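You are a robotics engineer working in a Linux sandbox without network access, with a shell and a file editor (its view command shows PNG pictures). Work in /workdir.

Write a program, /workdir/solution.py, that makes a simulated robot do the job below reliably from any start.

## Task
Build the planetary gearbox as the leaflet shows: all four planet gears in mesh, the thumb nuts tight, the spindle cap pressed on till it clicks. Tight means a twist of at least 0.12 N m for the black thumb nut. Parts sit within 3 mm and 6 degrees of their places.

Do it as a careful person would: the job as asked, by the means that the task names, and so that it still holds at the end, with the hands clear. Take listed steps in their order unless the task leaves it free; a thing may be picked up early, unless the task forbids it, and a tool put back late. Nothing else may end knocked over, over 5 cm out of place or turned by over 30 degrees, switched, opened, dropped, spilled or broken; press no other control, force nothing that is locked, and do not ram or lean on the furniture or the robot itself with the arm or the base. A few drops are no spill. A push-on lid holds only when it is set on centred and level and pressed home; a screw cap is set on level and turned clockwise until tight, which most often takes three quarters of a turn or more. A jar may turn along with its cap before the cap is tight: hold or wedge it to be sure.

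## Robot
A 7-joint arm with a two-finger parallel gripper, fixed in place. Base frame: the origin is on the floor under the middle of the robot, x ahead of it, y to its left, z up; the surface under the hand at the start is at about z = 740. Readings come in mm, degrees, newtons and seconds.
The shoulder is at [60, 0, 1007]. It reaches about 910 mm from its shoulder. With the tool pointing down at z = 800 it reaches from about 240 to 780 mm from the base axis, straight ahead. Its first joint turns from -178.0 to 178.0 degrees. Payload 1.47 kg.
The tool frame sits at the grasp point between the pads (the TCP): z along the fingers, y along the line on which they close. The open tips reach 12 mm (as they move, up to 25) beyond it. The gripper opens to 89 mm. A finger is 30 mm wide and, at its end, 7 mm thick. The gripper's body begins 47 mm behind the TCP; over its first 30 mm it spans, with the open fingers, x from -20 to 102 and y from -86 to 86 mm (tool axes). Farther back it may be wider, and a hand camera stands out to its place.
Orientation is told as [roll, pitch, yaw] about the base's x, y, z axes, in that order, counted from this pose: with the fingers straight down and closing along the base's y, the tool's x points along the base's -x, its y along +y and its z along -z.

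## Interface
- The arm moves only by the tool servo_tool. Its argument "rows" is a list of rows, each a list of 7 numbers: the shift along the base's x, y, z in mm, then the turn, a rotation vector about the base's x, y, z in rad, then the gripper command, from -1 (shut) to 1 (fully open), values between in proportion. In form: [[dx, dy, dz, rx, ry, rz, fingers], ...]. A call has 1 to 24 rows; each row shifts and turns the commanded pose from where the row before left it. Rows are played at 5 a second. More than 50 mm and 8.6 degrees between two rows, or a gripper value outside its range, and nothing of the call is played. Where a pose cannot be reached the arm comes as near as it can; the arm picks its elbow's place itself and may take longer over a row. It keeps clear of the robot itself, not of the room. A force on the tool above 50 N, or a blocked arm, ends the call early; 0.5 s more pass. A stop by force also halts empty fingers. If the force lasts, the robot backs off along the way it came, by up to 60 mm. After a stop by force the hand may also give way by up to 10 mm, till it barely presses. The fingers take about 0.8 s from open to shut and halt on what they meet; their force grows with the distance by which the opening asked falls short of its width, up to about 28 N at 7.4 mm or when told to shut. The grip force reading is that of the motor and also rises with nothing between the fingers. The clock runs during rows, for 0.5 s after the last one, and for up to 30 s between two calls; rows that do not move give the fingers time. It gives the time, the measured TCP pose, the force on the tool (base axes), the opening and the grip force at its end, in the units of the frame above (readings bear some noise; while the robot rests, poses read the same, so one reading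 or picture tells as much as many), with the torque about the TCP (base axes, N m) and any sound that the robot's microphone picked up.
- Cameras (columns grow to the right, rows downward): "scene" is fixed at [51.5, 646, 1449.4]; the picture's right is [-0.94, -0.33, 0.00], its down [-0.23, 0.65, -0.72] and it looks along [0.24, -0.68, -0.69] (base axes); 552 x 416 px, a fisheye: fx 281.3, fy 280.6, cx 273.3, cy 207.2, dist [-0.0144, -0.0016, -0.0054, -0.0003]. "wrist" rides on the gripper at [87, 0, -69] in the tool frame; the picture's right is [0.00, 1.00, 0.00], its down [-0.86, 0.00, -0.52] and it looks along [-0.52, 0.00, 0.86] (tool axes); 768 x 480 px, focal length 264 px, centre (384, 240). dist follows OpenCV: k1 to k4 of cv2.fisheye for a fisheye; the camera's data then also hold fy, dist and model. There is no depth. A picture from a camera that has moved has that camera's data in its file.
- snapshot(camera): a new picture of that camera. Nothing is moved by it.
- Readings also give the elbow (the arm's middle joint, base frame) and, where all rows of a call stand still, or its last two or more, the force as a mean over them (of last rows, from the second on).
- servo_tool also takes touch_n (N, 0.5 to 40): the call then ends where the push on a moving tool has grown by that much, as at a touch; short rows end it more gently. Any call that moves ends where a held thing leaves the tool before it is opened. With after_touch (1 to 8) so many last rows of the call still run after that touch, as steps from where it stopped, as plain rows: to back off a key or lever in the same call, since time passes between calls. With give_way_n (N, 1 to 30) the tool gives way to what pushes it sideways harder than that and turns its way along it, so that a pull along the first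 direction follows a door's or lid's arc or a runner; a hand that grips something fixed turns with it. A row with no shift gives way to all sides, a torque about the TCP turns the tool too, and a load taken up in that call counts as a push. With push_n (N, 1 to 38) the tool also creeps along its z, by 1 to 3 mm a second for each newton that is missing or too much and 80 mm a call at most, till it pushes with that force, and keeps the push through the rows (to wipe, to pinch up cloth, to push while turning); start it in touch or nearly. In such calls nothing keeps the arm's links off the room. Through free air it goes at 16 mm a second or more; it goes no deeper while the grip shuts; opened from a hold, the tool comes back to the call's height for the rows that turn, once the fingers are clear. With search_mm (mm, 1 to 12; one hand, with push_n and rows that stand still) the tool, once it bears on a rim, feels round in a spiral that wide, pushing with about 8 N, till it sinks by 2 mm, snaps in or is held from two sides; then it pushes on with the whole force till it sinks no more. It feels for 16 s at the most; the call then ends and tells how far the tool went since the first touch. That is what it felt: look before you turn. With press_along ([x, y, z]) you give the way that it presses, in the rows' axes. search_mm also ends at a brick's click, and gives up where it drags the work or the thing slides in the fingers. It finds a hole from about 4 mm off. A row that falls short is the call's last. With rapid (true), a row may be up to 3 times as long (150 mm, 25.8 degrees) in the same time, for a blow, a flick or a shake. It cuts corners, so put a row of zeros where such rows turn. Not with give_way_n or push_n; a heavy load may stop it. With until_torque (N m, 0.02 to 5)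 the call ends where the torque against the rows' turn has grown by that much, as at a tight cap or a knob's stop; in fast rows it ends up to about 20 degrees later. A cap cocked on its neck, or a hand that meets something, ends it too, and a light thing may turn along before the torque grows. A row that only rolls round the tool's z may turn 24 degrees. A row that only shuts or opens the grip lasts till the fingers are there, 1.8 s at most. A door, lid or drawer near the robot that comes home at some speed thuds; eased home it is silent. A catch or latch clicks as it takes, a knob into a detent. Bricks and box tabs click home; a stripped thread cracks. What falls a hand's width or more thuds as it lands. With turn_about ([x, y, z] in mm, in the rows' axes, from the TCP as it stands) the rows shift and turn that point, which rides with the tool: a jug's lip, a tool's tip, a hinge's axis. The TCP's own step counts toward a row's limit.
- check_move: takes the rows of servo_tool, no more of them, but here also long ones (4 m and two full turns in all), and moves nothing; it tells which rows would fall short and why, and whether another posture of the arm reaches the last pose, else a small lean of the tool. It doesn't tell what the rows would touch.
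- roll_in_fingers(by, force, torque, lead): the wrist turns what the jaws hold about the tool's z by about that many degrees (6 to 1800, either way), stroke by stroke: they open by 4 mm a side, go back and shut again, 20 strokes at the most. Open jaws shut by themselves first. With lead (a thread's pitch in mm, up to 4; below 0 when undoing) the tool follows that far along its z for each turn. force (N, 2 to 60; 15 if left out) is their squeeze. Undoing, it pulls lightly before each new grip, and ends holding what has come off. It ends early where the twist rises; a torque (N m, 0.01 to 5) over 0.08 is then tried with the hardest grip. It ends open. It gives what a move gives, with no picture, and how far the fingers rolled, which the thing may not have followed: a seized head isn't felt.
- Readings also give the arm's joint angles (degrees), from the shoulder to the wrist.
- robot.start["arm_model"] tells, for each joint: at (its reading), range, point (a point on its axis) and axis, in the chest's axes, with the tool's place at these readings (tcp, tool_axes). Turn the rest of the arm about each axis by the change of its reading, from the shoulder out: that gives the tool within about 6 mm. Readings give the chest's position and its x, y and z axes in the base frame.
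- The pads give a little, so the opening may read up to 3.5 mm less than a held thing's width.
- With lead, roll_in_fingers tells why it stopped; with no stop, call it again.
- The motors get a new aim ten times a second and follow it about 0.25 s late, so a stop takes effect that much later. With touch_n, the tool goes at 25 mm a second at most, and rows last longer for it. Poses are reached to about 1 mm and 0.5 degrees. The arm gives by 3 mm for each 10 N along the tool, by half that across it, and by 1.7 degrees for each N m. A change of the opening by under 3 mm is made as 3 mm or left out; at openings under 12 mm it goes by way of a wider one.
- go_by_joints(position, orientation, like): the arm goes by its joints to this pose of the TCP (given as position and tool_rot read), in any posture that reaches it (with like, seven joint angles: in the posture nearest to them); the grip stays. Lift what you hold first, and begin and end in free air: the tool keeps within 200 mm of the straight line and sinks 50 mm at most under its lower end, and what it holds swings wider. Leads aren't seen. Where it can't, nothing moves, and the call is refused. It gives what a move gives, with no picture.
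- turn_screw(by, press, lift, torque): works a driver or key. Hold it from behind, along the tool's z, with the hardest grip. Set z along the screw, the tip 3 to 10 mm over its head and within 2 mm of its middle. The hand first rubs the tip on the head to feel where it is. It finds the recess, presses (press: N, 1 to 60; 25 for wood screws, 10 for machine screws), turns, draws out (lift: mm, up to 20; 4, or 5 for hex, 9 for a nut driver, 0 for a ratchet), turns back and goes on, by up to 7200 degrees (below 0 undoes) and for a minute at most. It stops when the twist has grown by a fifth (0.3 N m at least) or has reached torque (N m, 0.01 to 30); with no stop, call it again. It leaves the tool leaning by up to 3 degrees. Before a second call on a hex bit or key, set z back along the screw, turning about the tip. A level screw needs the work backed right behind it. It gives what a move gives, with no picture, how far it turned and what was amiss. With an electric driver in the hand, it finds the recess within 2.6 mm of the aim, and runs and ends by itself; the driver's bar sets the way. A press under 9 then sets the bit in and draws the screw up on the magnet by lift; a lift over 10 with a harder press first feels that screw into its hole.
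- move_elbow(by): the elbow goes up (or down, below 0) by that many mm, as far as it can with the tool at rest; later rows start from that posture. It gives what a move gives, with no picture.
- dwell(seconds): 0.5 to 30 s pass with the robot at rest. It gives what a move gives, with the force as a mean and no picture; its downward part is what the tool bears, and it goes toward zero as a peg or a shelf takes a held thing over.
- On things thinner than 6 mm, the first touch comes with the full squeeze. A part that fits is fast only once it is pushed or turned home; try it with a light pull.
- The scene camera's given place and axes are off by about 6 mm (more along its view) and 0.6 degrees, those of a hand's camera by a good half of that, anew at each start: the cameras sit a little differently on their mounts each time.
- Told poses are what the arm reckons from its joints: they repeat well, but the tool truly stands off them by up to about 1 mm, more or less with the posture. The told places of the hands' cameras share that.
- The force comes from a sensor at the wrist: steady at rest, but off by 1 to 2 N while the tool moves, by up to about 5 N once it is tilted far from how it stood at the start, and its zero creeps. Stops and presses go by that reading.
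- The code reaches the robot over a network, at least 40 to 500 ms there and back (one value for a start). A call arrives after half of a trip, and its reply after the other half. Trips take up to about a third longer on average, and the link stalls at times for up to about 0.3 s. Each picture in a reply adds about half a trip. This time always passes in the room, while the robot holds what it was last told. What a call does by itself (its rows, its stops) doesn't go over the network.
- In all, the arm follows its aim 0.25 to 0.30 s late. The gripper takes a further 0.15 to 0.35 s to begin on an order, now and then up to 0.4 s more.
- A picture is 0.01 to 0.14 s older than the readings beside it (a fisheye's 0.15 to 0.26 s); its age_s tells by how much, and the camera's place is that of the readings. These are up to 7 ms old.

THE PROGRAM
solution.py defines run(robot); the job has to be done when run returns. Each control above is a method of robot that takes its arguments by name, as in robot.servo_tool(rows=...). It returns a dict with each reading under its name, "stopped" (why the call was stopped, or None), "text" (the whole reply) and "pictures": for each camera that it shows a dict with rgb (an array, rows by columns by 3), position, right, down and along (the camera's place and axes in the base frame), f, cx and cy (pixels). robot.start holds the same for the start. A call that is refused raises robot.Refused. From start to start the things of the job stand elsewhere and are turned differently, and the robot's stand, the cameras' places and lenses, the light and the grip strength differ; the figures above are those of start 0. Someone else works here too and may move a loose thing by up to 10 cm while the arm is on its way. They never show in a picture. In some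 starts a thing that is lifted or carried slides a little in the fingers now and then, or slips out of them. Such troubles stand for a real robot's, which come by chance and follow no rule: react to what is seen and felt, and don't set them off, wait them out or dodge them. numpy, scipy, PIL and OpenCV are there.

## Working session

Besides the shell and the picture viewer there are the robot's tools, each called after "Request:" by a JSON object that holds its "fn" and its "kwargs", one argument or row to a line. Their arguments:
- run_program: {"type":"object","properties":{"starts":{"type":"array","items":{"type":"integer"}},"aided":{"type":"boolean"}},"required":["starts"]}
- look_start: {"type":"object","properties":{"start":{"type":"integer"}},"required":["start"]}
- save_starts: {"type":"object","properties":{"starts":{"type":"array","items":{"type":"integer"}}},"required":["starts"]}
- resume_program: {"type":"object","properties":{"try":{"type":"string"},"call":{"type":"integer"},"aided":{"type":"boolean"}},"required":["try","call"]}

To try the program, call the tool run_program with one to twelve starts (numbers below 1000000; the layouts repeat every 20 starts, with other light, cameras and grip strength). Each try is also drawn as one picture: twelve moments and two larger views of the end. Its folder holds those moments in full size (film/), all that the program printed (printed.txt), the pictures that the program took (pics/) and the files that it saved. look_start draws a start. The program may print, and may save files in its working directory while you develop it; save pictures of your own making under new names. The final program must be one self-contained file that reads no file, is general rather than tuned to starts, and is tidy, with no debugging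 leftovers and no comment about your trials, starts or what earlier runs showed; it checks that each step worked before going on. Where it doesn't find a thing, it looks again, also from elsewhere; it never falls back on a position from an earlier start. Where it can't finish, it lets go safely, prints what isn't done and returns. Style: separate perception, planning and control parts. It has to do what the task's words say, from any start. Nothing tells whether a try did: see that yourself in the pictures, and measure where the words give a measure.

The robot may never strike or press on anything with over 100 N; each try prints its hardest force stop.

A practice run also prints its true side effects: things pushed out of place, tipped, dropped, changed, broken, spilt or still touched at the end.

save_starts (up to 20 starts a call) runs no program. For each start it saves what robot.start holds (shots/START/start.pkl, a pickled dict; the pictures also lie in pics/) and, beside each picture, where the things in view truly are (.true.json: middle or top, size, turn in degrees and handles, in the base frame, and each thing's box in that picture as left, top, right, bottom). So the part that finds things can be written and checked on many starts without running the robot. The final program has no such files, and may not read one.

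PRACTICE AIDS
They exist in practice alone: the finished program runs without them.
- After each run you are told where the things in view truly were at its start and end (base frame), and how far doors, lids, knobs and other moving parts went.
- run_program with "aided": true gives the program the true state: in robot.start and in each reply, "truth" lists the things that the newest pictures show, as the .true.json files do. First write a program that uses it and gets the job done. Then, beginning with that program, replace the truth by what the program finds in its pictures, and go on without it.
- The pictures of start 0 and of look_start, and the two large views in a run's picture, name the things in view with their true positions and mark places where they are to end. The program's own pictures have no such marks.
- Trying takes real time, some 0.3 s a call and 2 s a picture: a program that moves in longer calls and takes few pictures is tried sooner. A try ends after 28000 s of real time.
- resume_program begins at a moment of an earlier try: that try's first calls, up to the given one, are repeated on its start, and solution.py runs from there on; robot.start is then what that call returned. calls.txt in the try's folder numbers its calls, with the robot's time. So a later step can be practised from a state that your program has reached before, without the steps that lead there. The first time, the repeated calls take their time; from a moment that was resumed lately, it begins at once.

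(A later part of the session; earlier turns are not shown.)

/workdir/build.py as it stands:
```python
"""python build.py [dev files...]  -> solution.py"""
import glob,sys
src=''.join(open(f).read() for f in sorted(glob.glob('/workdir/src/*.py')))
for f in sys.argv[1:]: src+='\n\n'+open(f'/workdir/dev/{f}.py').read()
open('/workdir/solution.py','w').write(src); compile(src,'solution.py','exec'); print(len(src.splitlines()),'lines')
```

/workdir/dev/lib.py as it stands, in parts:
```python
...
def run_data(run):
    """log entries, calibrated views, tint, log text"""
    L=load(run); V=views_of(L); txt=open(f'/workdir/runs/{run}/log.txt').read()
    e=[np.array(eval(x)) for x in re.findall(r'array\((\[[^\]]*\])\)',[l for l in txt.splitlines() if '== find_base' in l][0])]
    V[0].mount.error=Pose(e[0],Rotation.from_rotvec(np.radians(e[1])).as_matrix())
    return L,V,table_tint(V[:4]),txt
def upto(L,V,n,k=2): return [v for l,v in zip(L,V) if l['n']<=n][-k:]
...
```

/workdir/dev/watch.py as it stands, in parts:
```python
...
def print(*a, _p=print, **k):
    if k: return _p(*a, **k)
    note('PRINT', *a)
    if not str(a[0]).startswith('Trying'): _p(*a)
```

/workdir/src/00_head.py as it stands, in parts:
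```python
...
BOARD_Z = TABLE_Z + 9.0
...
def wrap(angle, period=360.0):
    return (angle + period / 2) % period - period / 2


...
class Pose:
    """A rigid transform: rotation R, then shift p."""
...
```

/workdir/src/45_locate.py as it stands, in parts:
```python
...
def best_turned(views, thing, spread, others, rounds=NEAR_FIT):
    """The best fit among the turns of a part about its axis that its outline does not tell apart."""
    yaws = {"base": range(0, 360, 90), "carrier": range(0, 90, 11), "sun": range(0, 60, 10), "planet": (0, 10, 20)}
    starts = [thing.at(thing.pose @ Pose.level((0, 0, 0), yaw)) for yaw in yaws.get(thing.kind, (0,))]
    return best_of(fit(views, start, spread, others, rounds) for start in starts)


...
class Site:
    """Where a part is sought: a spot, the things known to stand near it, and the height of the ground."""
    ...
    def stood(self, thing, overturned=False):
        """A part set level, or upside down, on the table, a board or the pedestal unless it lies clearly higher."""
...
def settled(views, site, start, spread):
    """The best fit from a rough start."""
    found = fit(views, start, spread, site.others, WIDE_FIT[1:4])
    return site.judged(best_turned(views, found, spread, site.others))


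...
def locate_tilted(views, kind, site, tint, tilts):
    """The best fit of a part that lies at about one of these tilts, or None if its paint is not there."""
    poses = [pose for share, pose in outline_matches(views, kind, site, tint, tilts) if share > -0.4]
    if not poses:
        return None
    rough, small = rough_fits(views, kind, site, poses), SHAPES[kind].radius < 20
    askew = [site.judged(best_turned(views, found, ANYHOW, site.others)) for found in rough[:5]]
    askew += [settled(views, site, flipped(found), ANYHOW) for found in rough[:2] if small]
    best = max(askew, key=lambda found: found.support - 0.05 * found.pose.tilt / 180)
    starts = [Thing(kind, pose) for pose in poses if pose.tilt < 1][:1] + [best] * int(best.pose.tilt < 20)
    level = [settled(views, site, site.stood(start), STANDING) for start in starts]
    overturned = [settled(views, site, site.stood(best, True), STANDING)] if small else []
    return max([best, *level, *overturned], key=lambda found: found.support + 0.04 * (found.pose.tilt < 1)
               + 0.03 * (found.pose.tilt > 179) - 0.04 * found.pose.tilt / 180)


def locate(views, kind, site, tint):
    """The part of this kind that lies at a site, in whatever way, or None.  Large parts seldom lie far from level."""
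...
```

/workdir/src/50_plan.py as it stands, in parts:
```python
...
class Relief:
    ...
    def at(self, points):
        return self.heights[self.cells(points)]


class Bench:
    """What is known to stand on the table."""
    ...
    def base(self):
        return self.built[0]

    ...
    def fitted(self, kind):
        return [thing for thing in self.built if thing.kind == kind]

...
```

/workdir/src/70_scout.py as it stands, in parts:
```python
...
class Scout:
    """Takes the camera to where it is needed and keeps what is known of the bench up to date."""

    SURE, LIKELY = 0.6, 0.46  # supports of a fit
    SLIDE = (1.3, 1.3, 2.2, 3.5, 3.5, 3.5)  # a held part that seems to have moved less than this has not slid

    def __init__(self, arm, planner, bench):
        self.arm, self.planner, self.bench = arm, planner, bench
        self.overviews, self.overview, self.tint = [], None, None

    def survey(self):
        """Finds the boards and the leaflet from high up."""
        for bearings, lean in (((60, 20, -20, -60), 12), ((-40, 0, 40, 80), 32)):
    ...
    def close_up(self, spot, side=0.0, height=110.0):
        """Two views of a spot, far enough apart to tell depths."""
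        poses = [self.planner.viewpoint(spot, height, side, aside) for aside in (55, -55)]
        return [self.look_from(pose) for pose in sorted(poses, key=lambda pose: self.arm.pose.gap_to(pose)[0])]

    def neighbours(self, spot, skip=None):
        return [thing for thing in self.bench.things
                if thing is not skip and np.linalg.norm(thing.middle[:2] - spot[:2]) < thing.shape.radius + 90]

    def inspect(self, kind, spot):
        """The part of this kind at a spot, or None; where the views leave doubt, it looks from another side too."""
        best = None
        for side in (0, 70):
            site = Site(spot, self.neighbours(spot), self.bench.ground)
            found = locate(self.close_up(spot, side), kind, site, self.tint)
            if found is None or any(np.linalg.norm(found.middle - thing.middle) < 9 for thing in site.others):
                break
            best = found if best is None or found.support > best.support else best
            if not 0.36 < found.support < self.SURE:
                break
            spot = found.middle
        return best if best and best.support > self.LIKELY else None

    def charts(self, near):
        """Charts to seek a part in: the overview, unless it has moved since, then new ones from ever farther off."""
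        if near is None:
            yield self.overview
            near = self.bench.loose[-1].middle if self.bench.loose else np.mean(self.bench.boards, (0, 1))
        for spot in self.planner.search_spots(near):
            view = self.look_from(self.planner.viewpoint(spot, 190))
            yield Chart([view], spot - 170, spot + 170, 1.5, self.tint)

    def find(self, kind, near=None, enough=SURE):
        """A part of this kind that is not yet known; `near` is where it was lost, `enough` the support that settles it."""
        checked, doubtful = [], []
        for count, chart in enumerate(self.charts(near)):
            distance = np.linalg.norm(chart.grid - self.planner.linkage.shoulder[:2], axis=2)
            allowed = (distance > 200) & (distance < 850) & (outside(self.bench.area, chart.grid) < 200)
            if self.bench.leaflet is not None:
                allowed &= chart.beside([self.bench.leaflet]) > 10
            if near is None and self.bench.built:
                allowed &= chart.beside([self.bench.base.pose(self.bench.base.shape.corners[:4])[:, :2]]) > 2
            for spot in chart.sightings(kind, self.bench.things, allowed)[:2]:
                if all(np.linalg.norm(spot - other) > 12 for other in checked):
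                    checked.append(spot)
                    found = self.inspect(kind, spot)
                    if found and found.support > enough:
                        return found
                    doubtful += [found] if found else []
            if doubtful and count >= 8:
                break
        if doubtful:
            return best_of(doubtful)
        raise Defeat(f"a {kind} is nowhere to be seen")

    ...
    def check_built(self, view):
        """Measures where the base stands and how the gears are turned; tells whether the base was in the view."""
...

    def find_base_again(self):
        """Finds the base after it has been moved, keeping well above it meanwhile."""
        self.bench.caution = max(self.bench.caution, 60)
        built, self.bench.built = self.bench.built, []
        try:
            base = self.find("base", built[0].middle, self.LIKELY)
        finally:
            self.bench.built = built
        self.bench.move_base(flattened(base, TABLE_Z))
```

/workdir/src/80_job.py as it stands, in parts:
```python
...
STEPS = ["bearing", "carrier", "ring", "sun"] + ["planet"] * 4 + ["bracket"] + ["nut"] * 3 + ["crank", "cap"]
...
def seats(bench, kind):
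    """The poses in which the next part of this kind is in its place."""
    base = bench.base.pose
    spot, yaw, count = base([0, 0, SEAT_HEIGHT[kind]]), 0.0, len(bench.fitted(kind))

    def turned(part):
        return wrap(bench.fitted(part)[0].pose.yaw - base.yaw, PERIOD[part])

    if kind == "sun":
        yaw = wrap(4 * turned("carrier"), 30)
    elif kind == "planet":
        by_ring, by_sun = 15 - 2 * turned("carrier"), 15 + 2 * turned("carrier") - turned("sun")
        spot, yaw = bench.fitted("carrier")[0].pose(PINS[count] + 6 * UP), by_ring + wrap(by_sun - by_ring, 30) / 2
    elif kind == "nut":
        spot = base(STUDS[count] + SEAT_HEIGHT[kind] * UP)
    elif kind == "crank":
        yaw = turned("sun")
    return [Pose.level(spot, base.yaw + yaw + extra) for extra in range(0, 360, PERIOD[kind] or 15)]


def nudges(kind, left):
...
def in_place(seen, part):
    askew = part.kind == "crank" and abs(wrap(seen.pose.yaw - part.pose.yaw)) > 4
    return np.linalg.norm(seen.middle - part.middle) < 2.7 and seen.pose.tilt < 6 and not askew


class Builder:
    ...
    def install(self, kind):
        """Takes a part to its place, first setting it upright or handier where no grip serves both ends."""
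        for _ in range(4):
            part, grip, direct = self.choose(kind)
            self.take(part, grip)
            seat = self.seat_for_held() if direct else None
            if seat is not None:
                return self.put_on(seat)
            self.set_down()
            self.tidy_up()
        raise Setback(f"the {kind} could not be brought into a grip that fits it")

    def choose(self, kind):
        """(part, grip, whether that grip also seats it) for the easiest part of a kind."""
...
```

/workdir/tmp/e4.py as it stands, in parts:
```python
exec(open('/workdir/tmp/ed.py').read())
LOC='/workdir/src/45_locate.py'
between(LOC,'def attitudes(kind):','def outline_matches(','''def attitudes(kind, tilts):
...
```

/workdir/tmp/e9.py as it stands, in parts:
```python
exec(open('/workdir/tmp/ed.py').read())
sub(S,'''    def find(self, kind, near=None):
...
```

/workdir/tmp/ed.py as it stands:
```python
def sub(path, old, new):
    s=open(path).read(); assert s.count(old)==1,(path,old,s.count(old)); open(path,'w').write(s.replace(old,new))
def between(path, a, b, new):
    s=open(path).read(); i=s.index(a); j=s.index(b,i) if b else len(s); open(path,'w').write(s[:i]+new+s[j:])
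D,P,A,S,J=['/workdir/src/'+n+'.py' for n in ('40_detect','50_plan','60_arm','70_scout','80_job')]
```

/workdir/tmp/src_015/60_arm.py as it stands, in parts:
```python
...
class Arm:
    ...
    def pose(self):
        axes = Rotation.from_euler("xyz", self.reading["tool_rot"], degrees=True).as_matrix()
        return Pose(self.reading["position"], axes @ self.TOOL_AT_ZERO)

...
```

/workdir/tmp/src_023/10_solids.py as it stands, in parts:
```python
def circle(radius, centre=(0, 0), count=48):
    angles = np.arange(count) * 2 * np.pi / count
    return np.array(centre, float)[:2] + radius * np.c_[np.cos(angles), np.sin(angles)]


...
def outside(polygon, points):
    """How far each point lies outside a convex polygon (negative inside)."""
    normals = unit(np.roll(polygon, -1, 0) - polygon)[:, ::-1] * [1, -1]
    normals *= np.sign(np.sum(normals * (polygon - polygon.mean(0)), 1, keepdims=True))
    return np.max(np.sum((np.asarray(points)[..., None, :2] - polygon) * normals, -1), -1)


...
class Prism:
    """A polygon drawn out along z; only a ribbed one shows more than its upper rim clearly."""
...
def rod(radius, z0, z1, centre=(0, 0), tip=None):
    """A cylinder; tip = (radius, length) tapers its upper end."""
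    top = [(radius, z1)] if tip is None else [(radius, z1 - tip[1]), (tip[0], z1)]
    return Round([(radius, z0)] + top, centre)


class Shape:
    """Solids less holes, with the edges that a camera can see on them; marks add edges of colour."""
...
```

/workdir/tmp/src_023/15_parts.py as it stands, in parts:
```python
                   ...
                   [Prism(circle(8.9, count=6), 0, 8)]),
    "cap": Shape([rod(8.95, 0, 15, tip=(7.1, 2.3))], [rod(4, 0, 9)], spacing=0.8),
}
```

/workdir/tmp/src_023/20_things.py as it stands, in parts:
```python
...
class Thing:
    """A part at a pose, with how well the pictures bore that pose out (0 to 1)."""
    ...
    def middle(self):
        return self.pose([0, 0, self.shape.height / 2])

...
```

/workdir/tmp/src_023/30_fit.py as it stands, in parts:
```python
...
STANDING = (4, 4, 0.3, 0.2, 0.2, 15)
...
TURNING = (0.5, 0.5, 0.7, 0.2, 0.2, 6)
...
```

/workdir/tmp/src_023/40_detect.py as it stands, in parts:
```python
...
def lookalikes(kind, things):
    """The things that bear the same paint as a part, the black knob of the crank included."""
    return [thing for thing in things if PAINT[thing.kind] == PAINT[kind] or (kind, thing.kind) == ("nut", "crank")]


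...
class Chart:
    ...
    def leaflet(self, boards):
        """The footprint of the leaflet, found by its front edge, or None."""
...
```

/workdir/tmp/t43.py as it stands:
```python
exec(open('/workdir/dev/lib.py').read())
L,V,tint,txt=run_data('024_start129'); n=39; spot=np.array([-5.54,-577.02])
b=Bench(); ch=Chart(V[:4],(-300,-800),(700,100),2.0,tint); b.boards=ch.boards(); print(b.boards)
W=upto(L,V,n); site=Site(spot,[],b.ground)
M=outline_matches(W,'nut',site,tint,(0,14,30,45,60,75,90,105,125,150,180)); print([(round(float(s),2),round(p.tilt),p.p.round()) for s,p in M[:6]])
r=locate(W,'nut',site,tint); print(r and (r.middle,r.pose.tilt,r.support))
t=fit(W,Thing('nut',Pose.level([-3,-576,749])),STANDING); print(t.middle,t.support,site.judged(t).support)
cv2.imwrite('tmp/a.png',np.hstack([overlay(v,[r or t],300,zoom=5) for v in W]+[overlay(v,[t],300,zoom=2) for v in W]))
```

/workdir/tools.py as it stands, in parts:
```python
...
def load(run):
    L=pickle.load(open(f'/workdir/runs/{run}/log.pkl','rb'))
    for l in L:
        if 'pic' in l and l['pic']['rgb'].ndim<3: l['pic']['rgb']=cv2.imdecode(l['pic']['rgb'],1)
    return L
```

```bash
cd /workdir && cat src/50_plan.py
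```

```text
# =============================================================================
# Planning: reach, clearance, routes and grips
# =============================================================================

class Linkage:
    """The arm's joints, to tell which tool poses it reaches with its elbow up."""

    def __init__(self, start):
        model = start["arm_model"]
        chest = Pose(start["chest position"], np.transpose(start["chest axes"]))
        self.rest, self.limits = np.array(model["at"]), np.array(model["range"])
        self.points, self.axes = chest(model["point"]), unit(model["axis"]) @ chest.R.T
        self.tool = chest @ Pose(model["tcp"], Rotation.from_matrix(np.transpose(model["tool_axes"])).as_matrix())
        self.shoulder = self.points[1]

    def forward(self, joints):
        turns = Rotation.from_rotvec(self.axes * np.radians(joints - self.rest)[:, None]).as_matrix()
        moved, points, axes = Pose(), [], []
        for point, axis, rotation in zip(self.points, self.axes, turns):
            points.append(moved(point))
            axes.append(moved.R @ axis)
            moved = moved @ Pose(point - rotation @ point, rotation)
        return moved @ self.tool, np.array(points), np.array(axes)

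    def bearing(self, point):
        return heading(point - self.shoulder)

    def distance(self, point):
        return np.linalg.norm((point - self.shoulder)[:2])

    def attitude(self, tool):
        """The tool's lean (a rotation vector) and the side of its camera, both seen from the shoulder."""
        local = turn(UP, -self.bearing(tool.p)) @ tool.R
        lean = swing(-UP, local[:, 2])
        return turn_vector(lean), heading(lean.T @ local[:, 0])

    def posed(self, point, side, lean=(0, 0, 0)):
        return Pose(point, turn(UP, self.bearing(point)) @ Rotation.from_rotvec(lean).as_matrix() @ tool_down(side))

    def posture(self, tool):
        """The joint angles for this tool pose, or None if it is out of easy reach."""
        if np.linalg.norm(tool([0, 0, -247]) - self.shoulder) > 722:
            return None
        joints = np.array([self.bearing(tool.p), 10, 0, 100, 0, 80, -self.attitude(tool)[1]])
        free = [0, 1, 3, 4, 5, 6]
        for _ in range(40):
            reached, points, axes = self.forward(joints)
            error = reached.step_to(tool) * [1, 1, 1, 300, 300, 300]
            if np.linalg.norm(error) < 0.5:
                wrist = points[5] - self.shoulder
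                inside = np.all((joints > self.limits[:, 0] + 12) & (joints < self.limits[:, 1] - 12))
                clear = np.linalg.norm(wrist[:2]) > 170 and points[5, 2] > BOARD_Z + 75
                return joints if inside and clear and np.linalg.norm(wrist) < 642 else None
            jacobian = np.c_[np.cross(axes, reached.p - points), 300 * axes][free].T
            step = np.degrees(np.linalg.solve(jacobian.T @ jacobian + 100 * np.eye(6), jacobian.T @ error))
            joints[free] += step * min(1, 20 / np.abs(step).max())
        return None

    def within_reach(self, tool):
        """This pose, drawn in towards the shoulder as far as the arm's length demands."""
        outward = towards(self.bearing(tool.p))
        for _ in range(80):
            wrist = tool([0, 0, -247]) - self.shoulder
            across = wrist - tool.axis * (wrist @ tool.axis)
            if np.linalg.norm(wrist - 76 * unit(across)) < 643:
                break
            tool = tool.shifted(-2 * outward)
        return tool


class Relief:
    """How high things stand within `margin` of each spot of the table, and at least `floor`."""

    CELL, CELLS, CORNER = 4.0, 500, np.array([-700.0, -1000.0])

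    def __init__(self, things, floor, margin):
        heights = np.full((self.CELLS, self.CELLS), floor, np.float32)
        for thing in things:
            np.maximum.at(heights, self.cells(thing.skin), thing.skin[:, 2])
        self.heights = cv2.dilate(heights, disc(2 * margin / self.CELL))

    def cells(self, points):
        return tuple(np.moveaxis(np.clip((points[..., :2] - self.CORNER) / self.CELL, 0, self.CELLS - 1).astype(int), -1, 0))

    def at(self, points):
        return self.heights[self.cells(points)]


class Bench:
    """What is known to stand on the table."""

    LEAFLET_LEAN, LEAFLET_TOP = 0.3, TABLE_Z + LEAFLET_HEIGHT + 10

    def __init__(self):
        self.built, self.loose, self.boards, self.leaflet = [], [], [], None
        self.pedestals = []  # the bearing as it was first found, in place of the pedestal that it leaves behind
        self.strays = []  # lost things, where they were last known to be
        self.caution = 0.0  # how much higher than usual the hand travels

    @property
    def things(self):
        return self.built + self.loose

    @property
    def base(self):
        return self.built[0]

    @property
    def area(self):
        """An outline round the boards, with room for the second one if only one was found."""
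        return hull(*self.boards) if len(self.boards) > 1 else circle(480, self.boards[0].mean(0))

    def move_base(self, base):
        """Takes the base, and all that is fitted to it, to a new pose."""
        change = base.pose @ self.base.pose.inverse()
        self.built = [thing.at(change @ thing.pose) for thing in self.built]

    def fitted(self, kind):
        return [thing for thing in self.built if thing.kind == kind]

    def ground(self, points, margin=0.0):
        height = np.full(np.shape(points)[:-1], TABLE_Z)
        for board in self.boards:
            height[outside(board, points) < margin] = BOARD_Z
        return height

    def leaflet_gap(self, tool, opening):
        if self.leaflet is None:
            return np.inf
        corners = tool(box_corners(hand_boxes(opening)).reshape(-1, 3))
        gaps = outside(self.leaflet, corners) + self.LEAFLET_LEAN * (corners[:, 2] - TABLE_Z)
        return np.maximum(gaps, corners[:, 2] - self.LEAFLET_TOP).min()

    def clearance(self, tool, opening, skip=None):
        """The hand's least distance from anything, up to 6 mm; its bulky parts are given a margin."""
        fingers, bulk = finger_boxes(opening), np.vstack([PALM, CAMERA_HOUSING]) + [[-2], [2]]
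        boxes = np.vstack([fingers, bulk])
        corners = tool(box_corners(boxes).reshape(-1, 3))
        tips = tool(np.linspace(*box_corners(fingers[::len(FINGER)])[:, [[1, 3], [5, 7]]].swapaxes(0, 1), 7))
        lowest = np.vstack([corners, tips.reshape(-1, 3)])
        least = min(6.0, self.leaflet_gap(tool, opening) - 8, (lowest[:, 2] - self.ground(lowest, 3)).min() + 1)
        local = tool.inverse()
        for thing in self.things:
            if thing is not skip and least > 0:
                bound = np.hypot(thing.shape.radius, thing.shape.height / 2) + 6
                near = boxes[[box_distance(box[None], local(thing.middle[None]))[0] < bound for box in boxes]]
                points = thing.skin[thing.skin[:, 2] > corners[:, 2].min() - 6]
                if len(near) and len(points):
                    least = min(least, box_distance(near, local(points)).min())
        return least

    def safe_heights(self, tools, opening, held=None):
        """For each pose, the lowest height of the tool at which it passes over what stands near.

        A part is carried so low that it would just fall clear of the fingers, and not tumble; its far ends may sag.
        """
        points, floor, margin = box_points(hand_boxes(opening)), BOARD_Z + 34, 44
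        gaps = np.full(len(points), 8.0 if held else 12.0)
        if held:
            points, margin = np.vstack([points, held.skin]), 16
            floor = BOARD_Z + max(tip_depth(opening) - held.skin[:, 2].min() - 5, 0)
            gaps = np.r_[gaps, 7 + 0.13 * np.linalg.norm(held.skin[:, :2], axis=1)]
        relief = Relief(self.things + self.pedestals + self.strays, floor, margin)
        return np.array([(relief.at(tool(points)) + gaps - points @ tool.R[2]).max() for tool in tools]) + self.caution

    def headroom(self, tool, opening, held=None):
        return max(self.safe_heights([tool], opening, held)[0] - tool.p[2], 0.0)

    def hazard(self, spots, radius):
        """How badly a round part would fare if it fell at these spots: on a step, or near the edge of the table."""
        steps = Relief(self.things + self.pedestals, BOARD_Z, radius + 20).at(spots) - BOARD_Z
        rims = np.any([np.abs(outside(board, spots)) < radius for board in self.boards], 0)
        return (0.25 + np.maximum(np.minimum(steps / 10, 1.5), rims)) * np.clip(outside(self.area, spots) / 40 + 3, 1, 5)


def clear_of_leaflet(bench, tool, opening):
    for _ in range(20):
        if bench.leaflet_gap(tool, opening) > 20:
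            break
        tool = tool.shifted(8 * unit(np.r_[tool.p[:2] - bench.leaflet.mean(0), 0]))
    return tool


def safest_bend(linkage, bench, start, goal, radius):
    """The spot by way of which a round part is best carried from one spot to another."""
    middle = (start[:2] + goal[:2]) / 2
    bends = middle + 20 * (np.indices((17, 17)).reshape(2, -1).T - 8)
    reach = np.linalg.norm(bends - linkage.shoulder[:2], axis=1)
    bends = np.vstack([middle, bends[(outside(bench.area, bends) < -20) & (reach > 300) & (reach < 720)]])
    risks = sum(bench.hazard(np.linspace(end[:2], bends, 40), radius).mean(0) * np.linalg.norm(bends - end[:2], axis=1)
                for end in (start, goal))
    return bends[risks.argmin()]


def route(linkage, bench, start, goal, opening, held=None):
    """Waypoints over everything on the table.

    The wrist never turns through its stop, and a leaning tool is set upright on the way, so that it cannot flip.
    """
    first, last = (np.r_[pose.p, np.degrees(lean), side] for pose in (start, goal) for lean, side in [linkage.attitude(pose)])
    upright, knots = np.array([1, 1, 1, 0, 0, 0, 1]), [first, last]
    carried = held is not None and np.linalg.norm((last - first)[:2]) > 40
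    if np.linalg.norm(last - first) > 40:
        knots = [first, *(knot * upright for knot in knots if np.linalg.norm(knot[3:6]) > 14), last]
    if carried and held.shape.radius < 20:
        bend = np.r_[safest_bend(linkage, bench, first, last, held.shape.radius), ((first + last) / 2 * upright)[2:]]
        knots.insert(1 + (np.linalg.norm(first[3:6]) > 14), bend)
    way = [start]
    for first, last in zip(knots, knots[1:]):
        change = last - first
        count = int(max(np.linalg.norm(change[:3]) / (16 if held else 40), np.linalg.norm(change[3:]) / 7.5)) + 1
        for share in np.arange(1, count + 1) / count:
            point, lean, side = np.split(first + share * change, [3, 6])
            if share < 1:
                point = point + towards(linkage.bearing(point)) * max(0, 250 - linkage.distance(point))
            way.append(linkage.posed(point, side[0], np.radians(lean)))
    heights = ndimage.maximum_filter1d(bench.safe_heights(way, opening, held), 3)
    if not carried:
        heights = np.maximum(heights, [pose.p[2] for pose in way])
    way = [linkage.within_reach(Pose([*pose.p[:2], height], pose.R)) for pose, height in zip(way, heights)]
    return [way[0], *(clear_of_leaflet(bench, pose, opening) for pose in way[1:-1]), way[-1], goal]


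class Handle:
    """A place to take a part: its middle, its width and top, and the height that the fingertips stay above."""

    def __init__(self, width, floor, top, centre=(0, 0), sides=range(0, 360, 15), offsets=(0, 4, -4), cost=0.0):
        self.width, self.floor, self.top, self.centre = width, floor, top, np.r_[centre[:2], 0.0]
        self.sides, self.offsets, self.cost = sides, offsets, cost


class Grip:
    """The tool's pose in the frame of a part, and the width between the pads."""

    SLACK = 9.0

    def __init__(self, pose, width, cost):
        self.pose, self.width, self.cost = pose, width, cost

    @property
    def opening(self):
        return self.width + self.SLACK


HANDLES = {
    "bearing": [Handle(21.6, 1.2, 7, offsets=(0,))],
    "carrier": [Handle(60, 0.8, 6, offsets=(0, 6, -6))],
    "ring": [handle for stud in STUDS for handle in (
        Handle(17, 14, 38.6, stud, [heading(-stud)], (-9,)),
        Handle(17, 28, 38.6, stud, [heading(stud) + 90, heading(stud) - 90], (0,), cost=1.5),
        Handle(17, 14, 38.6, stud, [heading(stud)], (9,), cost=2.5))],
    "sun": [Handle(18, 20.5, 33.8)],
    "planet": [Handle(13.8, 15, 22.7, offsets=(0, 3, -3, 6, -6))],
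    "bracket": [handle for stud in STUDS for handle in (
        Handle(19.2, 1.2, 7.5, 35 * unit(stud), [heading(-stud)], (0,)),
        Handle(19.2, 1.2, 7.5, 35 * unit(stud), [heading(stud)], (0,), cost=2),
        Handle(19.2, 1.2, 7.5, 50 * unit(stud), [heading(-stud)], (0,), cost=2))],
    "nut": [Handle(24.3, 4, 14, offsets=(0, 5, -5)), Handle(24.3, 7.5, 14, offsets=(0, 5, -5), cost=0.5)],
    "crank": [Handle(26, 1.2, 8, sides=(0, 180), offsets=(0, 6, -6))],
    "cap": [Handle(17.9, 4, 13)],
}

# The width and the middle of each round section at which a part may be taken askew.
WAISTS = {"planet": [(27.6, 7 * UP)], "sun": [(18, 25 * UP), (18, 31 * UP), (27.6, 7 * UP)], "cap": [(17.9, 7 * UP)],
          "nut": [(24.3, 9.7 * UP), (24.3, 6 * UP)], "bearing": [(21.6, 3.5 * UP)], "carrier": [(60, 3 * UP)],
          "crank": [(15, (30, 0, 21)), (15, (30, 0, 27))]}

# The tilt from which a part still falls back upright.
STEADY = {"planet": 40, "sun": 25, "nut": 15, "cap": 25, "bearing": 40, "carrier": 40, "crank": 20}


def widest_between_pads(shape, tool, width):
    """The width of what comes between the pads when they shut on a part, all in the part's frame."""
    x, y, z = tool.inverse()(shape.skin).T
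    return 2 * np.abs(y[(np.abs(x) < 16) & (z < tip_depth(width) + 1)]).max(initial=0)


def upright_grips(kind):
    """Grips with the tool along the part's axis or leaning a little, and dearer ones that lean more to reach far."""
    shape = SHAPES[kind]
    for handle, lean in product(HANDLES[kind], (0, 6, -6, 12, -12, 20, -20, 30, -30)):
        for side in handle.sides:
            axes = tool_down(side) @ turn([0, 1, 0], lean)
            steep, slope = abs(lean) > 12, axes[2, 0]
            for offset in handle.offsets + (11 * np.sign(slope),) * steep:
                bite = handle.floor + 15 * abs(slope) - offset * slope
                pose = Pose(handle.centre + bite * UP + axes @ [offset, 0, -tip_depth(handle.width)], axes)
                if handle.top - bite > 3.3 - 0.5 * steep and not (
                        steep and widest_between_pads(shape, pose, handle.width) > handle.width + 1.4):
                    yield Grip(pose, handle.width, handle.cost + abs(lean) / 3 + abs(offset) / 15 + 12 * steep)


def fit_for_seating(kind, grip):
    """Whether a part may go to its seat in this grip; a small one is rather set down and taken anew."""
    return angle_between(grip.pose.axis, -UP) < (19 if SHAPES[kind].radius < 20 else 36)


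def askew_grips(part):
    """Grips across a waist of a part, with the tool within about 30 degrees of straight down."""
    down = part.pose.R.T @ -UP
    choices = [tool_down(side) @ turn([0, 1, 0], lean)
               for side in heading(down) + np.arange(0, 360, 15) for lean in range(-175, 181, 5)]
    choices = [axes for axes in choices if axes[:, 2] @ down > 0.85]
    bites = (0, 9), (0, 6), (5, 6), (-5, 6), (9, 5), (-9, 5), (0, 3)
    for (width, middle), axes, (offset, bite) in product(WAISTS.get(part.kind, ()), choices, bites):
        pose = Pose(middle + axes @ [offset, 0, bite - tip_depth(width)], axes)
        if widest_between_pads(part.shape, pose, width) < width + 1.4:
            yield Grip(pose, width, 1 + abs(offset) / 9 + 4 * abs(axes[:, 1] @ down) + 4 * (bite < 5))


class Planner:
    """Chooses where to look from, how to take a part and how to put it down."""

    LYING_COST = 25.0

    def __init__(self, linkage, bench):
        self.linkage, self.bench = linkage, bench
        self.failed = []  # tool poses at which a part could not be taken

    def lookout(self, bearing, lean):
        """A tool pose high over the table, leaning outwards."""
        point = np.r_[self.linkage.shoulder[:2], TABLE_Z + 350] + 480 * towards(bearing)
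        return self.linkage.posed(point, 0, np.radians([0, -lean, 0]))

    def viewpoint(self, spot, height, side=0.0, aside=0.0):
        """A tool pose from which the camera sees a spot from above, clear of the fingers."""
        tool = self.linkage.posed(np.r_[spot[:2], TABLE_Z + height], side) @ Pose([-25, aside, 0])
        tool = tool.shifted(self.bench.headroom(tool, FULL_OPENING) * UP)
        return self.linkage.within_reach(clear_of_leaflet(self.bench, tool, FULL_OPENING))

    def search_spots(self, near):
        """Spots that cover the boards and the table round them, beginning at `near`."""
        spots = near[:2] + 150 * (np.indices((13, 13)).reshape(2, -1).T - 6)
        spots = [spot for spot in spots[outside(self.bench.area, spots) < 130]
                 if 250 < self.linkage.distance(np.r_[spot, 0]) < 780]
        return [near[:2], *sorted(spots, key=lambda spot: np.linalg.norm(spot - near[:2]) or np.inf)]

    def strain(self, tool):
        """A cost for wrist angles far from the middle of their range."""
        lean, side = self.linkage.attitude(tool)
        lean = np.degrees(np.linalg.norm(lean))
        return (side / 100) ** 2 + (lean / 35) ** 2 if abs(side) < 155 and lean < 66 else np.inf

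    def reaches(self, tool):
        """Whether the arm gets there with its wrist clear of everything."""
        joints = self.linkage.posture(tool)
        if joints is None:
            return False
        wrist = self.linkage.forward(joints)[1][5]
        return all(np.linalg.norm(thing.middle - wrist) > 75 + thing.shape.radius for thing in self.bench.things)

    def tightness(self, tool, openings, retreat, skip=None):
        """A cost for a tight fit of the hand; infinite if it would touch something or is out of reach."""
        if not self.reaches(tool):
            return np.inf
        least = np.inf
        for pose, opening in [(tool, opening) for opening in openings] + [(tool.shifted(retreat / 2), openings[0])]:
            least = min(least, self.bench.clearance(pose, opening, skip))
            if least < 0.4:
                return np.inf
        return 6 / least - 1 if self.reaches(tool.shifted(retreat)) else np.inf

    def best_grip(self, part, grips, onward, hope=lambda grip: 0.0):
        """The cheapest grip, or None; `onward` gives the cost of putting the part down, which is at least `hope`."""
        def first_cost(grip):
            tool = part.pose @ grip.pose
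            repeated = sum(shift < 40 and angle < 25 for shift, angle in map(tool.gap_to, self.failed))
            return grip.cost + self.strain(tool) + 8 * repeated

        best, least = None, 60.0
        for bound, cost, grip in sorted(((cost + hope(grip), cost, grip) for grip in grips for cost in [first_cost(grip)]),
                                        key=lambda entry: entry[0]):
            if bound >= least:
                break
            tool = part.pose @ grip.pose
            if best is None or cost + onward(grip) < least:
                cost += self.tightness(tool, (grip.opening, grip.width), -30 * tool.axis, part)
                if cost < least and cost + onward(grip) < least:
                    best, least = grip, cost + onward(grip)
        return best

    def seating(self, grip, seats, rise, known):
        """(cost, seat) for the best of a part's seats with this grip; `known` keeps what was worked out before."""
        best = np.inf, None
        for seat in seats:
            tool = seat @ grip.pose
            key = (grip.width, *np.round(np.r_[tool.p * 3, tool.R[:, 0] * 50, tool.axis * 50]).astype(int))
            if key not in known:
                known[key] = self.strain(tool), None
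            strain, tightness = known[key]
            if strain < best[0]:
                if tightness is None:
                    tightness = self.tightness(tool, (grip.width + 7, grip.width), rise * UP)
                    known[key] = strain, tightness
                best = min(best, (strain + tightness, seat), key=lambda entry: entry[0])
        return best

    def direct_grip(self, part, seats, rise):
        """The best grip for taking a part straight to its seat, or None."""
        grips, known = [grip for grip in upright_grips(part.kind) if fit_for_seating(part.kind, grip)], {}
        return self.best_grip(part, grips, lambda grip: self.seating(grip, seats, rise, known)[0])

    def free_spots(self, part):
        """Places on the boards with room to set a part down, the best first."""
        shares = np.indices((11, 11)).reshape(2, -1).T / 10
        spots = np.vstack([b[0] + shares @ [b[1] - b[0], b[3] - b[0]] for b in self.bench.boards])
        spots = spots[np.min([outside(board, spots) for board in self.bench.boards], 0) < -part.shape.radius - 15]
        room = np.min([np.linalg.norm(spots - thing.middle[:2], axis=1) - thing.shape.radius
                       for thing in self.bench.things + self.bench.pedestals if thing is not part], 0) - part.shape.radius
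        cost = (0.15 * np.abs(np.linalg.norm(spots - self.linkage.shoulder[:2], axis=1) - 520)
                + 0.03 * np.linalg.norm(spots - part.middle[:2], axis=1) - np.minimum(room, 60))
        chosen = []
        for spot in spots[room > 8][np.argsort(cost[room > 8])]:
            if all(np.linalg.norm(spot - other[:2]) > 50 for other in chosen):
                chosen.append(np.r_[spot, BOARD_Z])
        return chosen[:5]

    def stances(self, part, grip):
        """(cost, pose over the origin) to release a part in: so that it comes to stand, or else to lie on its side."""
        steady, lean = STEADY.get(part.kind, 5), angle_between(grip.pose.axis, -UP)
        tips = [(3 * (tip / steady) ** 2, tip) for tip in range(0, steady + 1, 5)]
        tips += [(self.LYING_COST, tip) for tip in (90, 100) if part.pose.tilt > 115]
        options = [(cost + ((lean - tip) / 35) ** 2, turn(np.cross(grip.pose.axis, -UP), tip))
                   for cost, tip in tips if 0 <= lean - tip + 1e-6 < 66]
        for cost, rotation in options + [(self.LYING_COST, part.pose.R)] * int(40 < part.pose.tilt <= 115):
            pose = Pose(-rotation @ [0, 0, part.shape.height / 2], rotation)
            foot = part.at(pose).foot
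            drop = max(0, foot + 1.5 - (pose @ grip.pose)(box_corners(hand_boxes(grip.width)))[..., 2].min())
            if drop < 8:
                yield cost + drop / 2, pose.shifted((drop - foot) * UP)

    def unhandiness(self, part, lying):
        """A cost for being hard to take again: a lying part best points away from the robot, the crank across."""
        bearing = self.linkage.bearing(part.pose.p)
        if lying:
            return abs(wrap(heading(part.pose.axis) - bearing)) / 20
        return abs(wrap(part.pose.yaw - bearing - 90, 180)) / 20 if part.kind == "crank" else 0.0

    def resting(self, part, grip, spots):
        """(cost, pose) for setting a part down on a free spot with this grip."""
        options = []
        for cost, stance in sorted(self.stances(part, grip), key=lambda entry: entry[0])[:3]:
            for rank, spot in enumerate(spots):
                for yaw in range(0, 360, 30):
                    pose = Pose.level(spot, yaw) @ stance
                    unhandy = self.unhandiness(part.at(pose), cost >= self.LYING_COST)
                    options.append((cost + rank / 4 + unhandy + self.strain(pose @ grip.pose) / 2, pose))
        for cost, pose in sorted(options, key=lambda entry: entry[0])[:60]:
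            tool = pose @ grip.pose
            if cost < np.inf and self.tightness(tool, (grip.opening, grip.width), -30 * tool.axis, part) < 6:
                return cost, pose
        return np.inf, None

    def as_held(self, part, grip):
        """A pose on a free spot in which the tool points straight down, however the part sits in it."""
        spot = self.free_spots(part)[0]
        tool = self.linkage.posed(spot, 0)
        lowest = min(part.at(tool @ grip.pose.inverse()).foot, BOARD_Z - tip_depth(grip.width) - 1.5)
        return tool.shifted((BOARD_Z - lowest) * UP) @ grip.pose.inverse()

    def restaging_grip(self, part):
        """The best grip for setting a part down upright or handier, or None."""
        spots, hopes, costs = self.free_spots(part), {}, {}

        def family(grip):
            """Grips that differ only by a turn about the part's axis are put down alike."""
            return grip.width, *np.round(np.r_[grip.pose.R[2] * 50, grip.pose.inverse().p]).astype(int)

        def hope(grip):
            if family(grip) not in hopes:
                hopes[family(grip)] = min((cost for cost, _ in self.stances(part, grip)), default=np.inf)
            return hopes[family(grip)]

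        def onward(grip):
            if family(grip) not in costs:
                costs[family(grip)] = self.resting(part, grip, spots)[0]
            return costs[family(grip)]

        return self.best_grip(part, [*upright_grips(part.kind), *askew_grips(part)], onward, hope)
```

```bash
cd /workdir && cp -r src tmp/src_024 && cat > tmp/e60.py <<'EOF'
exec(open('/workdir/tmp/ed.py').read())
LOC='/workdir/src/45_locate.py'
sub('/workdir/src/15_parts.py','''    "cap": Shape([rod(8.95, 0, 15, tip=(7.1, 2.3))], [rod(4, 0, 9)], spacing=0.8),
}

''','''    "cap": Shape([rod(8.95, 0, 15, tip=(7.1, 2.3))], [rod(4, 0, 9)], spacing=0.8),
    "hexagon": Shape([Prism(circle(8.35, count=6), 33.8, 42)], spacing=0.6),  # the top of the sun by itself
}
''')
sub(LOC,'''    yaws = {"base": range(0, 360, 90), "carrier": range(0, 90, 11), "sun": range(0, 60, 10), "planet": (0, 10, 20)}
''','''    yaws = {"base": range(0, 360, 90), "carrier": range(0, 90, 11), "sun": range(0, 60, 10), "planet": (0, 10, 20),
            "hexagon": range(0, 60, 15)}
''')
sub(LOC,'''    level = [settled(views, site, site.stood(start), STANDING) for start in starts]
''','''    starts += [Thing(kind, Pose([*site.spot[:2], BOARD_Z]))] * small
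    level = [settled(views, site, site.stood(start), STANDING) for start in starts]
''')
between(S,'    def inspect(','    def charts(','''    def is_new(self, found, site):
        """Whether a fit is neither a known part over again nor a picture on the leaflet."""
        known = any(np.linalg.norm(found.middle - thing.middle) < 9 for thing in lookalikes(found.kind, site.others))
        return not known and (self.bench.leaflet is None or outside(self.bench.leaflet, found.middle[None])[0] > 5)

    def inspect(self, kind, spot, sides=SIDES[0]):
        """The part of this kind at a spot, or None; where the views leave doubt, it looks from another side too."""
        best = None
        for side in sides:
            site = Site(spot, self.neighbours(spot), self.bench.ground)
            found = locate(self.close_up(spot, side), kind, site, self.tint)
            if found is None or not self.is_new(found, site):
                break
            best = found if best is None or found.support > best.support else best
            if not 0.36 < found.support < self.SURE:
                break
            spot = found.middle
        return best if best and best.support > self.LIKELY else None

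''')
sub(S,'''    SLIDE = (1.3''','''    SIDES = ((0, 70), (-70, 110))  # where the camera stands on the first and the second visit to a spot
    SLIDE = (1.3''')
sub(S,'''                if all(np.linalg.norm(spot - other) > 12 for other in checked):
                    checked.append(spot)
                    found = self.inspect(kind, spot)
''','''                visits = sum(np.linalg.norm(spot - other) < 12 for other in checked)
                if visits < len(self.SIDES):
                    checked.append(spot)
                    found = self.inspect(kind, spot, self.SIDES[visits])
''')
sub(S,'''    def find_base_again(self):''','''    def check_hexagon(self):
        """Measures how the sun's hexagon is turned; it has half as many sides as the sun has teeth."""
        views = self.close_up(self.bench.base.middle)
        if not self.check_built(views[-1]):
            self.find_base_again()
        sun = self.bench.fitted("sun")[0]
        others = [thing for thing in self.bench.built if thing is not sun]
        found = best_turned(views, Thing("hexagon", sun.pose), TURNING, others)
        if found.support > self.LIKELY:
            self.bench.built[self.bench.built.index(sun)] = sun.at(Pose.level(sun.pose.p, found.pose.yaw))

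    def find_base_again(self):''')
sub(J,'''    askew = part.kind == "crank" and abs(wrap(seen.pose.yaw - part.pose.yaw)) > 4
    return np.linalg.norm(seen.middle - part.middle) < 2.7 and seen.pose.tilt < 6 and not askew
''','''    """Whether a part is seen where it was put; as it cannot sink into its seat, only a greater height counts."""
    shift = seen.middle - part.middle
    askew = part.kind == "crank" and abs(wrap(seen.pose.yaw - part.pose.yaw)) > 4
    return np.linalg.norm(shift[:2]) < 2.7 and -6 < shift[2] < 2.7 and seen.pose.tilt < 6 and not askew
''')
sub(J,'''        for _ in range(4):
            part, grip, direct = self.choose(kind)
''','''        if kind == "crank":
            self.scout.check_hexagon()
        for _ in range(4):
            part, grip, direct = self.choose(kind)
''')
EOF
python tmp/e60.py && grep -n "def outside" -A12 src/10_solids.py; python tmp/t43.py 2>&1 | tail -3
```

```text
20:def outside(polygon, points):
21-    """How far each point lies outside a convex polygon (negative inside)."""
22-    normals = unit(np.roll(polygon, -1, 0) - polygon)[:, ::-1] * [1, -1]
23-    normals *= np.sign(np.sum(normals * (polygon - polygon.mean(0)), 1, keepdims=True))
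24-    return np.max(np.sum((np.asarray(points)[..., None, :2] - polygon) * normals, -1), -1)
25-
26-
27-def outline_depth(outline, points):
28-    """How far each 2D point lies inside a polygon (negative outside)."""
29-    low = outline.min(0) - 3
30-    size = np.ceil((outline.max(0) + 3 - low) * 8).astype(int)
31-    mask = np.zeros(size[::-1], np.uint8)
32-    cv2.fillPoly(mask, [np.round((outline - low) * 8 * 16).astype(np.int32)], 1, shift=4)
    starts += [Thing(kind, Pose([*site.spot[:2], BOARD_Z]))] * small
              ~~~~~~~~~~~~~~~~~~~~~~~~~~~~~~~~~~~~~~~~~~~~~~~^~~~~~~
TypeError: can't multiply sequence by non-int of type 'numpy.bool'
```

```bash
cd /workdir && cat > tmp/e61.py <<'EOF'
exec(open('/workdir/tmp/ed.py').read())
LOC='/workdir/src/45_locate.py'
sub(LOC,'BOARD_Z]))] * small','BOARD_Z]))] * int(small)')
sub(S,'''        known = any(np.linalg.norm(found.middle - thing.middle) < 9 for thing in lookalikes(found.kind, site.others))
''','''        known = any(np.linalg.norm(found.middle - thing.middle) < 9 and abs(found.shape.radius - thing.shape.radius) < 7
                    for thing in site.others)
''')
EOF
python tmp/e61.py; python tmp/t43.py 2>&1 | tail -2
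cat > tmp/t46.py <<'EOF'
exec(open('/workdir/dev/lib.py').read())
# hexagon from the empty-hand view after the bracket, started on the wrong branch
def one(run):
    L,V,tint,txt=run_data(run); b=Bench(); cnt=0; out=[]; lastheld=None
    for line in txt.splitlines():
        if '== put_on' in line: cnt+=1
        m=re.search(r'#(\d+)\] == check_held',line)
        if m: lastheld=int(m[1])
        m=re.search(r'#(\d+)\] == check_built +-> True (\[.*\]) cpu',line)
        if not m or cnt!=9 or lastheld==int(m[1]): continue
        n=int(m[1]); T=eval(m[2]); b.built=[Thing('base',Pose.level([*T[0][1],740],T[0][2]))]
        for k in STEPS[:9]:
            t=Thing(k,seats(b,k)[0])
            for x in T[1:]:
                if x[0]==k: t=Thing(k,Pose.level([*x[1],t.pose.p[2]],T[0][2]+x[2]))
            b.built.append(t)
        v=upto(L,V,n,1); sun=b.fitted('sun')[0]; oth=[t for t in b.built if t is not sun]
        f=[best_turned(v,Thing('hexagon',sun.pose@Pose.level((0,0,0),a)),TURNING,oth) for a in (0,7,23,30)]
        return run,round(wrap(sun.pose.yaw-T[0][2],60),1),[(round(float(wrap(r.pose.yaw-T[0][2],60)),1),round(float(r.support),2)) for r in f]
for s in (120,121,122,123,124,125,126,127,128,130,131): print(one(f'024_start{s}'))
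EOF
python tmp/t46.py
```

```text
(array([  -2.44, -576.9 ,  756.14]), np.float64(0.03620308498357637), np.float64(0.7430113222803947))
[  -2.44 -576.89  756.13] 0.7428080530724496 0.7428080530724496
None
None
None
None
None
None
None
None
None
None
None
```

```bash
cd /workdir && (time python tmp/t34.py 015 017) 2>&1 | tail -8 | cut -c1-300; python tmp/t33.py 2>&1 | tail -12 | cut -c1-200
```

```text
sun 23 median -1.0 [('41', 58, 0.76, 0, -1.0), ('42', 59, 0.75, 0, -1.0), ('45', 59, 0.64, 0, -1.0), ('47', 59, 0.79, 0, -1.0)]
planet 92 median -1.0 [('41', 62, 0.7, 27, -1.0), ('41', 66, 0.73, 0, -1.0), ('41', 70, 0.74, 0, -1.0), ('41', 74, 0.74, 0, -1.0)]
nut 72 median -1.0 [('41', 38, 0.74, 0, -1.0), ('41', 42, 0.72, 47, -1.0), ('41', 46, 0.76, 0, -1.0), ('42', 39, 0.77, 0, -1.0)]
cap 24 median -1.0 [('41', 34, 0.73, 0, -1.0), ('42', 35, 0.77, 0, -1.0), ('45', 35, 0.67, 0, -1.0), ('47', 35, 0.78, 0, -1.0)]

real	4m29.304s
user	8m41.388s
sys	0m2.175s
118 #709 old z776 t86 s0.63 | true z803.0 t0 d23 | mid z803.0 t0 s0.77 e0.6 1.1s
118 #736 old z789 t105 s0.53 | true z803.0 t0 d20 | mid z802.7 t0 s0.74 e0.5 1.1s
118 #766 old z782 t62 s0.58 | true z803.0 t0 d31 | mid z796.9 t44 s0.19 e10.6 1.8s
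118 #774 old z743 t62 s0.55 | true z787.0 t73 d52 | mid z756.0 t0 s0.20 e59.7 2.0s
118 #818 old z775 t98 s0.57 | true z803.0 t0 d28 | mid z802.7 t1 s0.75 e0.5 1.0s
118 #832 old z779 t97 s0.53 | true z803.0 t0 d18 | mid z803.1 t0 s0.76 e0.4 1.1s
118 #848 old z734 t0 s0.7 | true z803.0 t0 d53 | mid z756.2 t0 s0.26 e70.7 2.2s
118 #872 old z780 t100 s0.46 | true z803.0 t0 d31 | mid z756.0 t0 s0.16 e56.4 1.9s
118 #894 old z734 t0 s0.7 | true z803.0 t0 d54 | mid z756.2 t0 s0.24 e70.5 2.4s
118 #918 old z777 t96 s0.59 | true z803.0 t0 d30 | mid z799.5 t85 s0.25 e9.2 2.0s
118 #934 old z778 t96 s0.58 | true z803.0 t0 d13 | mid z802.3 t1 s0.65 e0.8 1.2s
118 #944 old z734 t0 s0.7 | true z803.0 t0 d52 | mid z756.1 t0 s0.23 e70.3 1.9s
```

```bash
cd /workdir && sed -i 's/cnt!=9/cnt!=8/' tmp/t46.py && python tmp/t46.py; cat tmp/t34.py | cut -c1-260
```

```text
('024_start120', np.float64(3.9), [(4.4, 0.76), (2.9, 0.76), (3.1, 0.76), (4.2, 0.76)])
('024_start121', np.float64(-4.9), [(-3.7, 0.77), (-2.7, 0.76), (-5.4, 0.76), (-4.0, 0.76)])
('024_start122', np.float64(-0.6), [(-1.0, 0.74), (-2.7, 0.74), (-2.4, 0.74), (-1.0, 0.74)])
('024_start123', np.float64(6.6), [(7.4, 0.75), (9.5, 0.75), (9.9, 0.75), (7.4, 0.76)])
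('024_start124', np.float64(1.2), [(2.1, 0.78), (3.4, 0.78), (3.7, 0.78), (2.0, 0.77)])
('024_start125', np.float64(1.0), [(1.1, 0.8), (2.3, 0.79), (-0.2, 0.8), (1.2, 0.8)])
('024_start126', np.float64(-1.4), [(-0.8, 0.78), (0.4, 0.77), (0.9, 0.77), (-1.0, 0.78)])
('024_start127', np.float64(-12.2), [(16.7, 0.74), (14.8, 0.73), (15.1, 0.73), (16.7, 0.74)])
('024_start128', np.float64(1.2), [(4.5, 0.74), (6.0, 0.74), (6.5, 0.73), (4.7, 0.74)])
('024_start130', np.float64(-0.8), [(-1.7, 0.77), (-3.4, 0.77), (-3.2, 0.77), (-2.0, 0.77)])
('024_start131', np.float64(-5.0), [(-2.2, 0.71), (0.3, 0.71), (0.8, 0.71), (-1.7, 0.71)])
exec(open('/workdir/dev/lib.py').read())
from multiprocessing import Pool
MARG=[]
def one(run):
    L,V,tint,txt=run_data(run); out=[]; b=Bench(); b.boards=list({tuple(np.round(poly(t).mean(0)/20)):poly(t) for l in L for t in l['truth'] if 'board' in t['name']}.values())
    for m in re.finditer(r'#(\d+)\] == inspect \((\w+), \[([^\]]*)\]\) -> <\w+ p\[([^\]]*)\] yaw(\S+) tilt(\S+) s(\S+)>',txt):
        n,k,spot,p,tilt,s=int(m[1]),m[2],np.array(m[3].split(),float),np.array(m[4].split(),float),float(m[6]),float(m[7])
        if k=='base' or n>100: continue
        MARG.clear(); r=locate(upto(L,V,n),k,Site(spot,[],b.ground),tint)
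        out.append((run[-2:],n,k,round(s,2),round(r.support,2),round(tilt),round(r.pose.tilt),round(float(np.linalg.norm(r.pose.p-p)),1),round(MARG[0],2) if MARG else -1))
    return out
runs=[d[5:] for r in sys.argv[1:] for d in sorted(glob.glob(f'runs/{r}*'))]
with Pool(2) as p: R=sum(p.map(one,runs),[])
pickle.dump(R,open('tmp/t34.pk','wb'))
print(len(R)); 
for x in R:
    if x[4]<x[3]-0.035 or abs(x[5]-x[6])>3 or x[7]>1.8: print(*x)
for k in ('bearing','sun','planet','nut','cap'):
    r=sorted([x for x in R if x[2]==k],key=lambda x:-x[8]); print(k,len(r),'median',np.median([x[8] for x in r]),[(x[0],x[1],float(x[4]),x[6],float(x[8])) for x in r[:4]])
```

```bash
cd /workdir && python -c "
import pickle
R=pickle.load(open('tmp/t34.pk','rb'));print(len(R))
for x in R:
    if x[4]<x[3]-0.035 or abs(x[5]-x[6])>3 or x[7]>1.8: print(*x)
"; python build.py watch trace && python -c "import ast;ast.parse(open('solution.py').read())" && python -m pyflakes solution.py 2>&1 | head
```

```text
329
50 42 nut 0.65 0.59 17 12 2.4 -1
58 63 planet 0.66 0.74 152 29 13.9 -1
2248 lines
python3.13: No module named pyflakes
```

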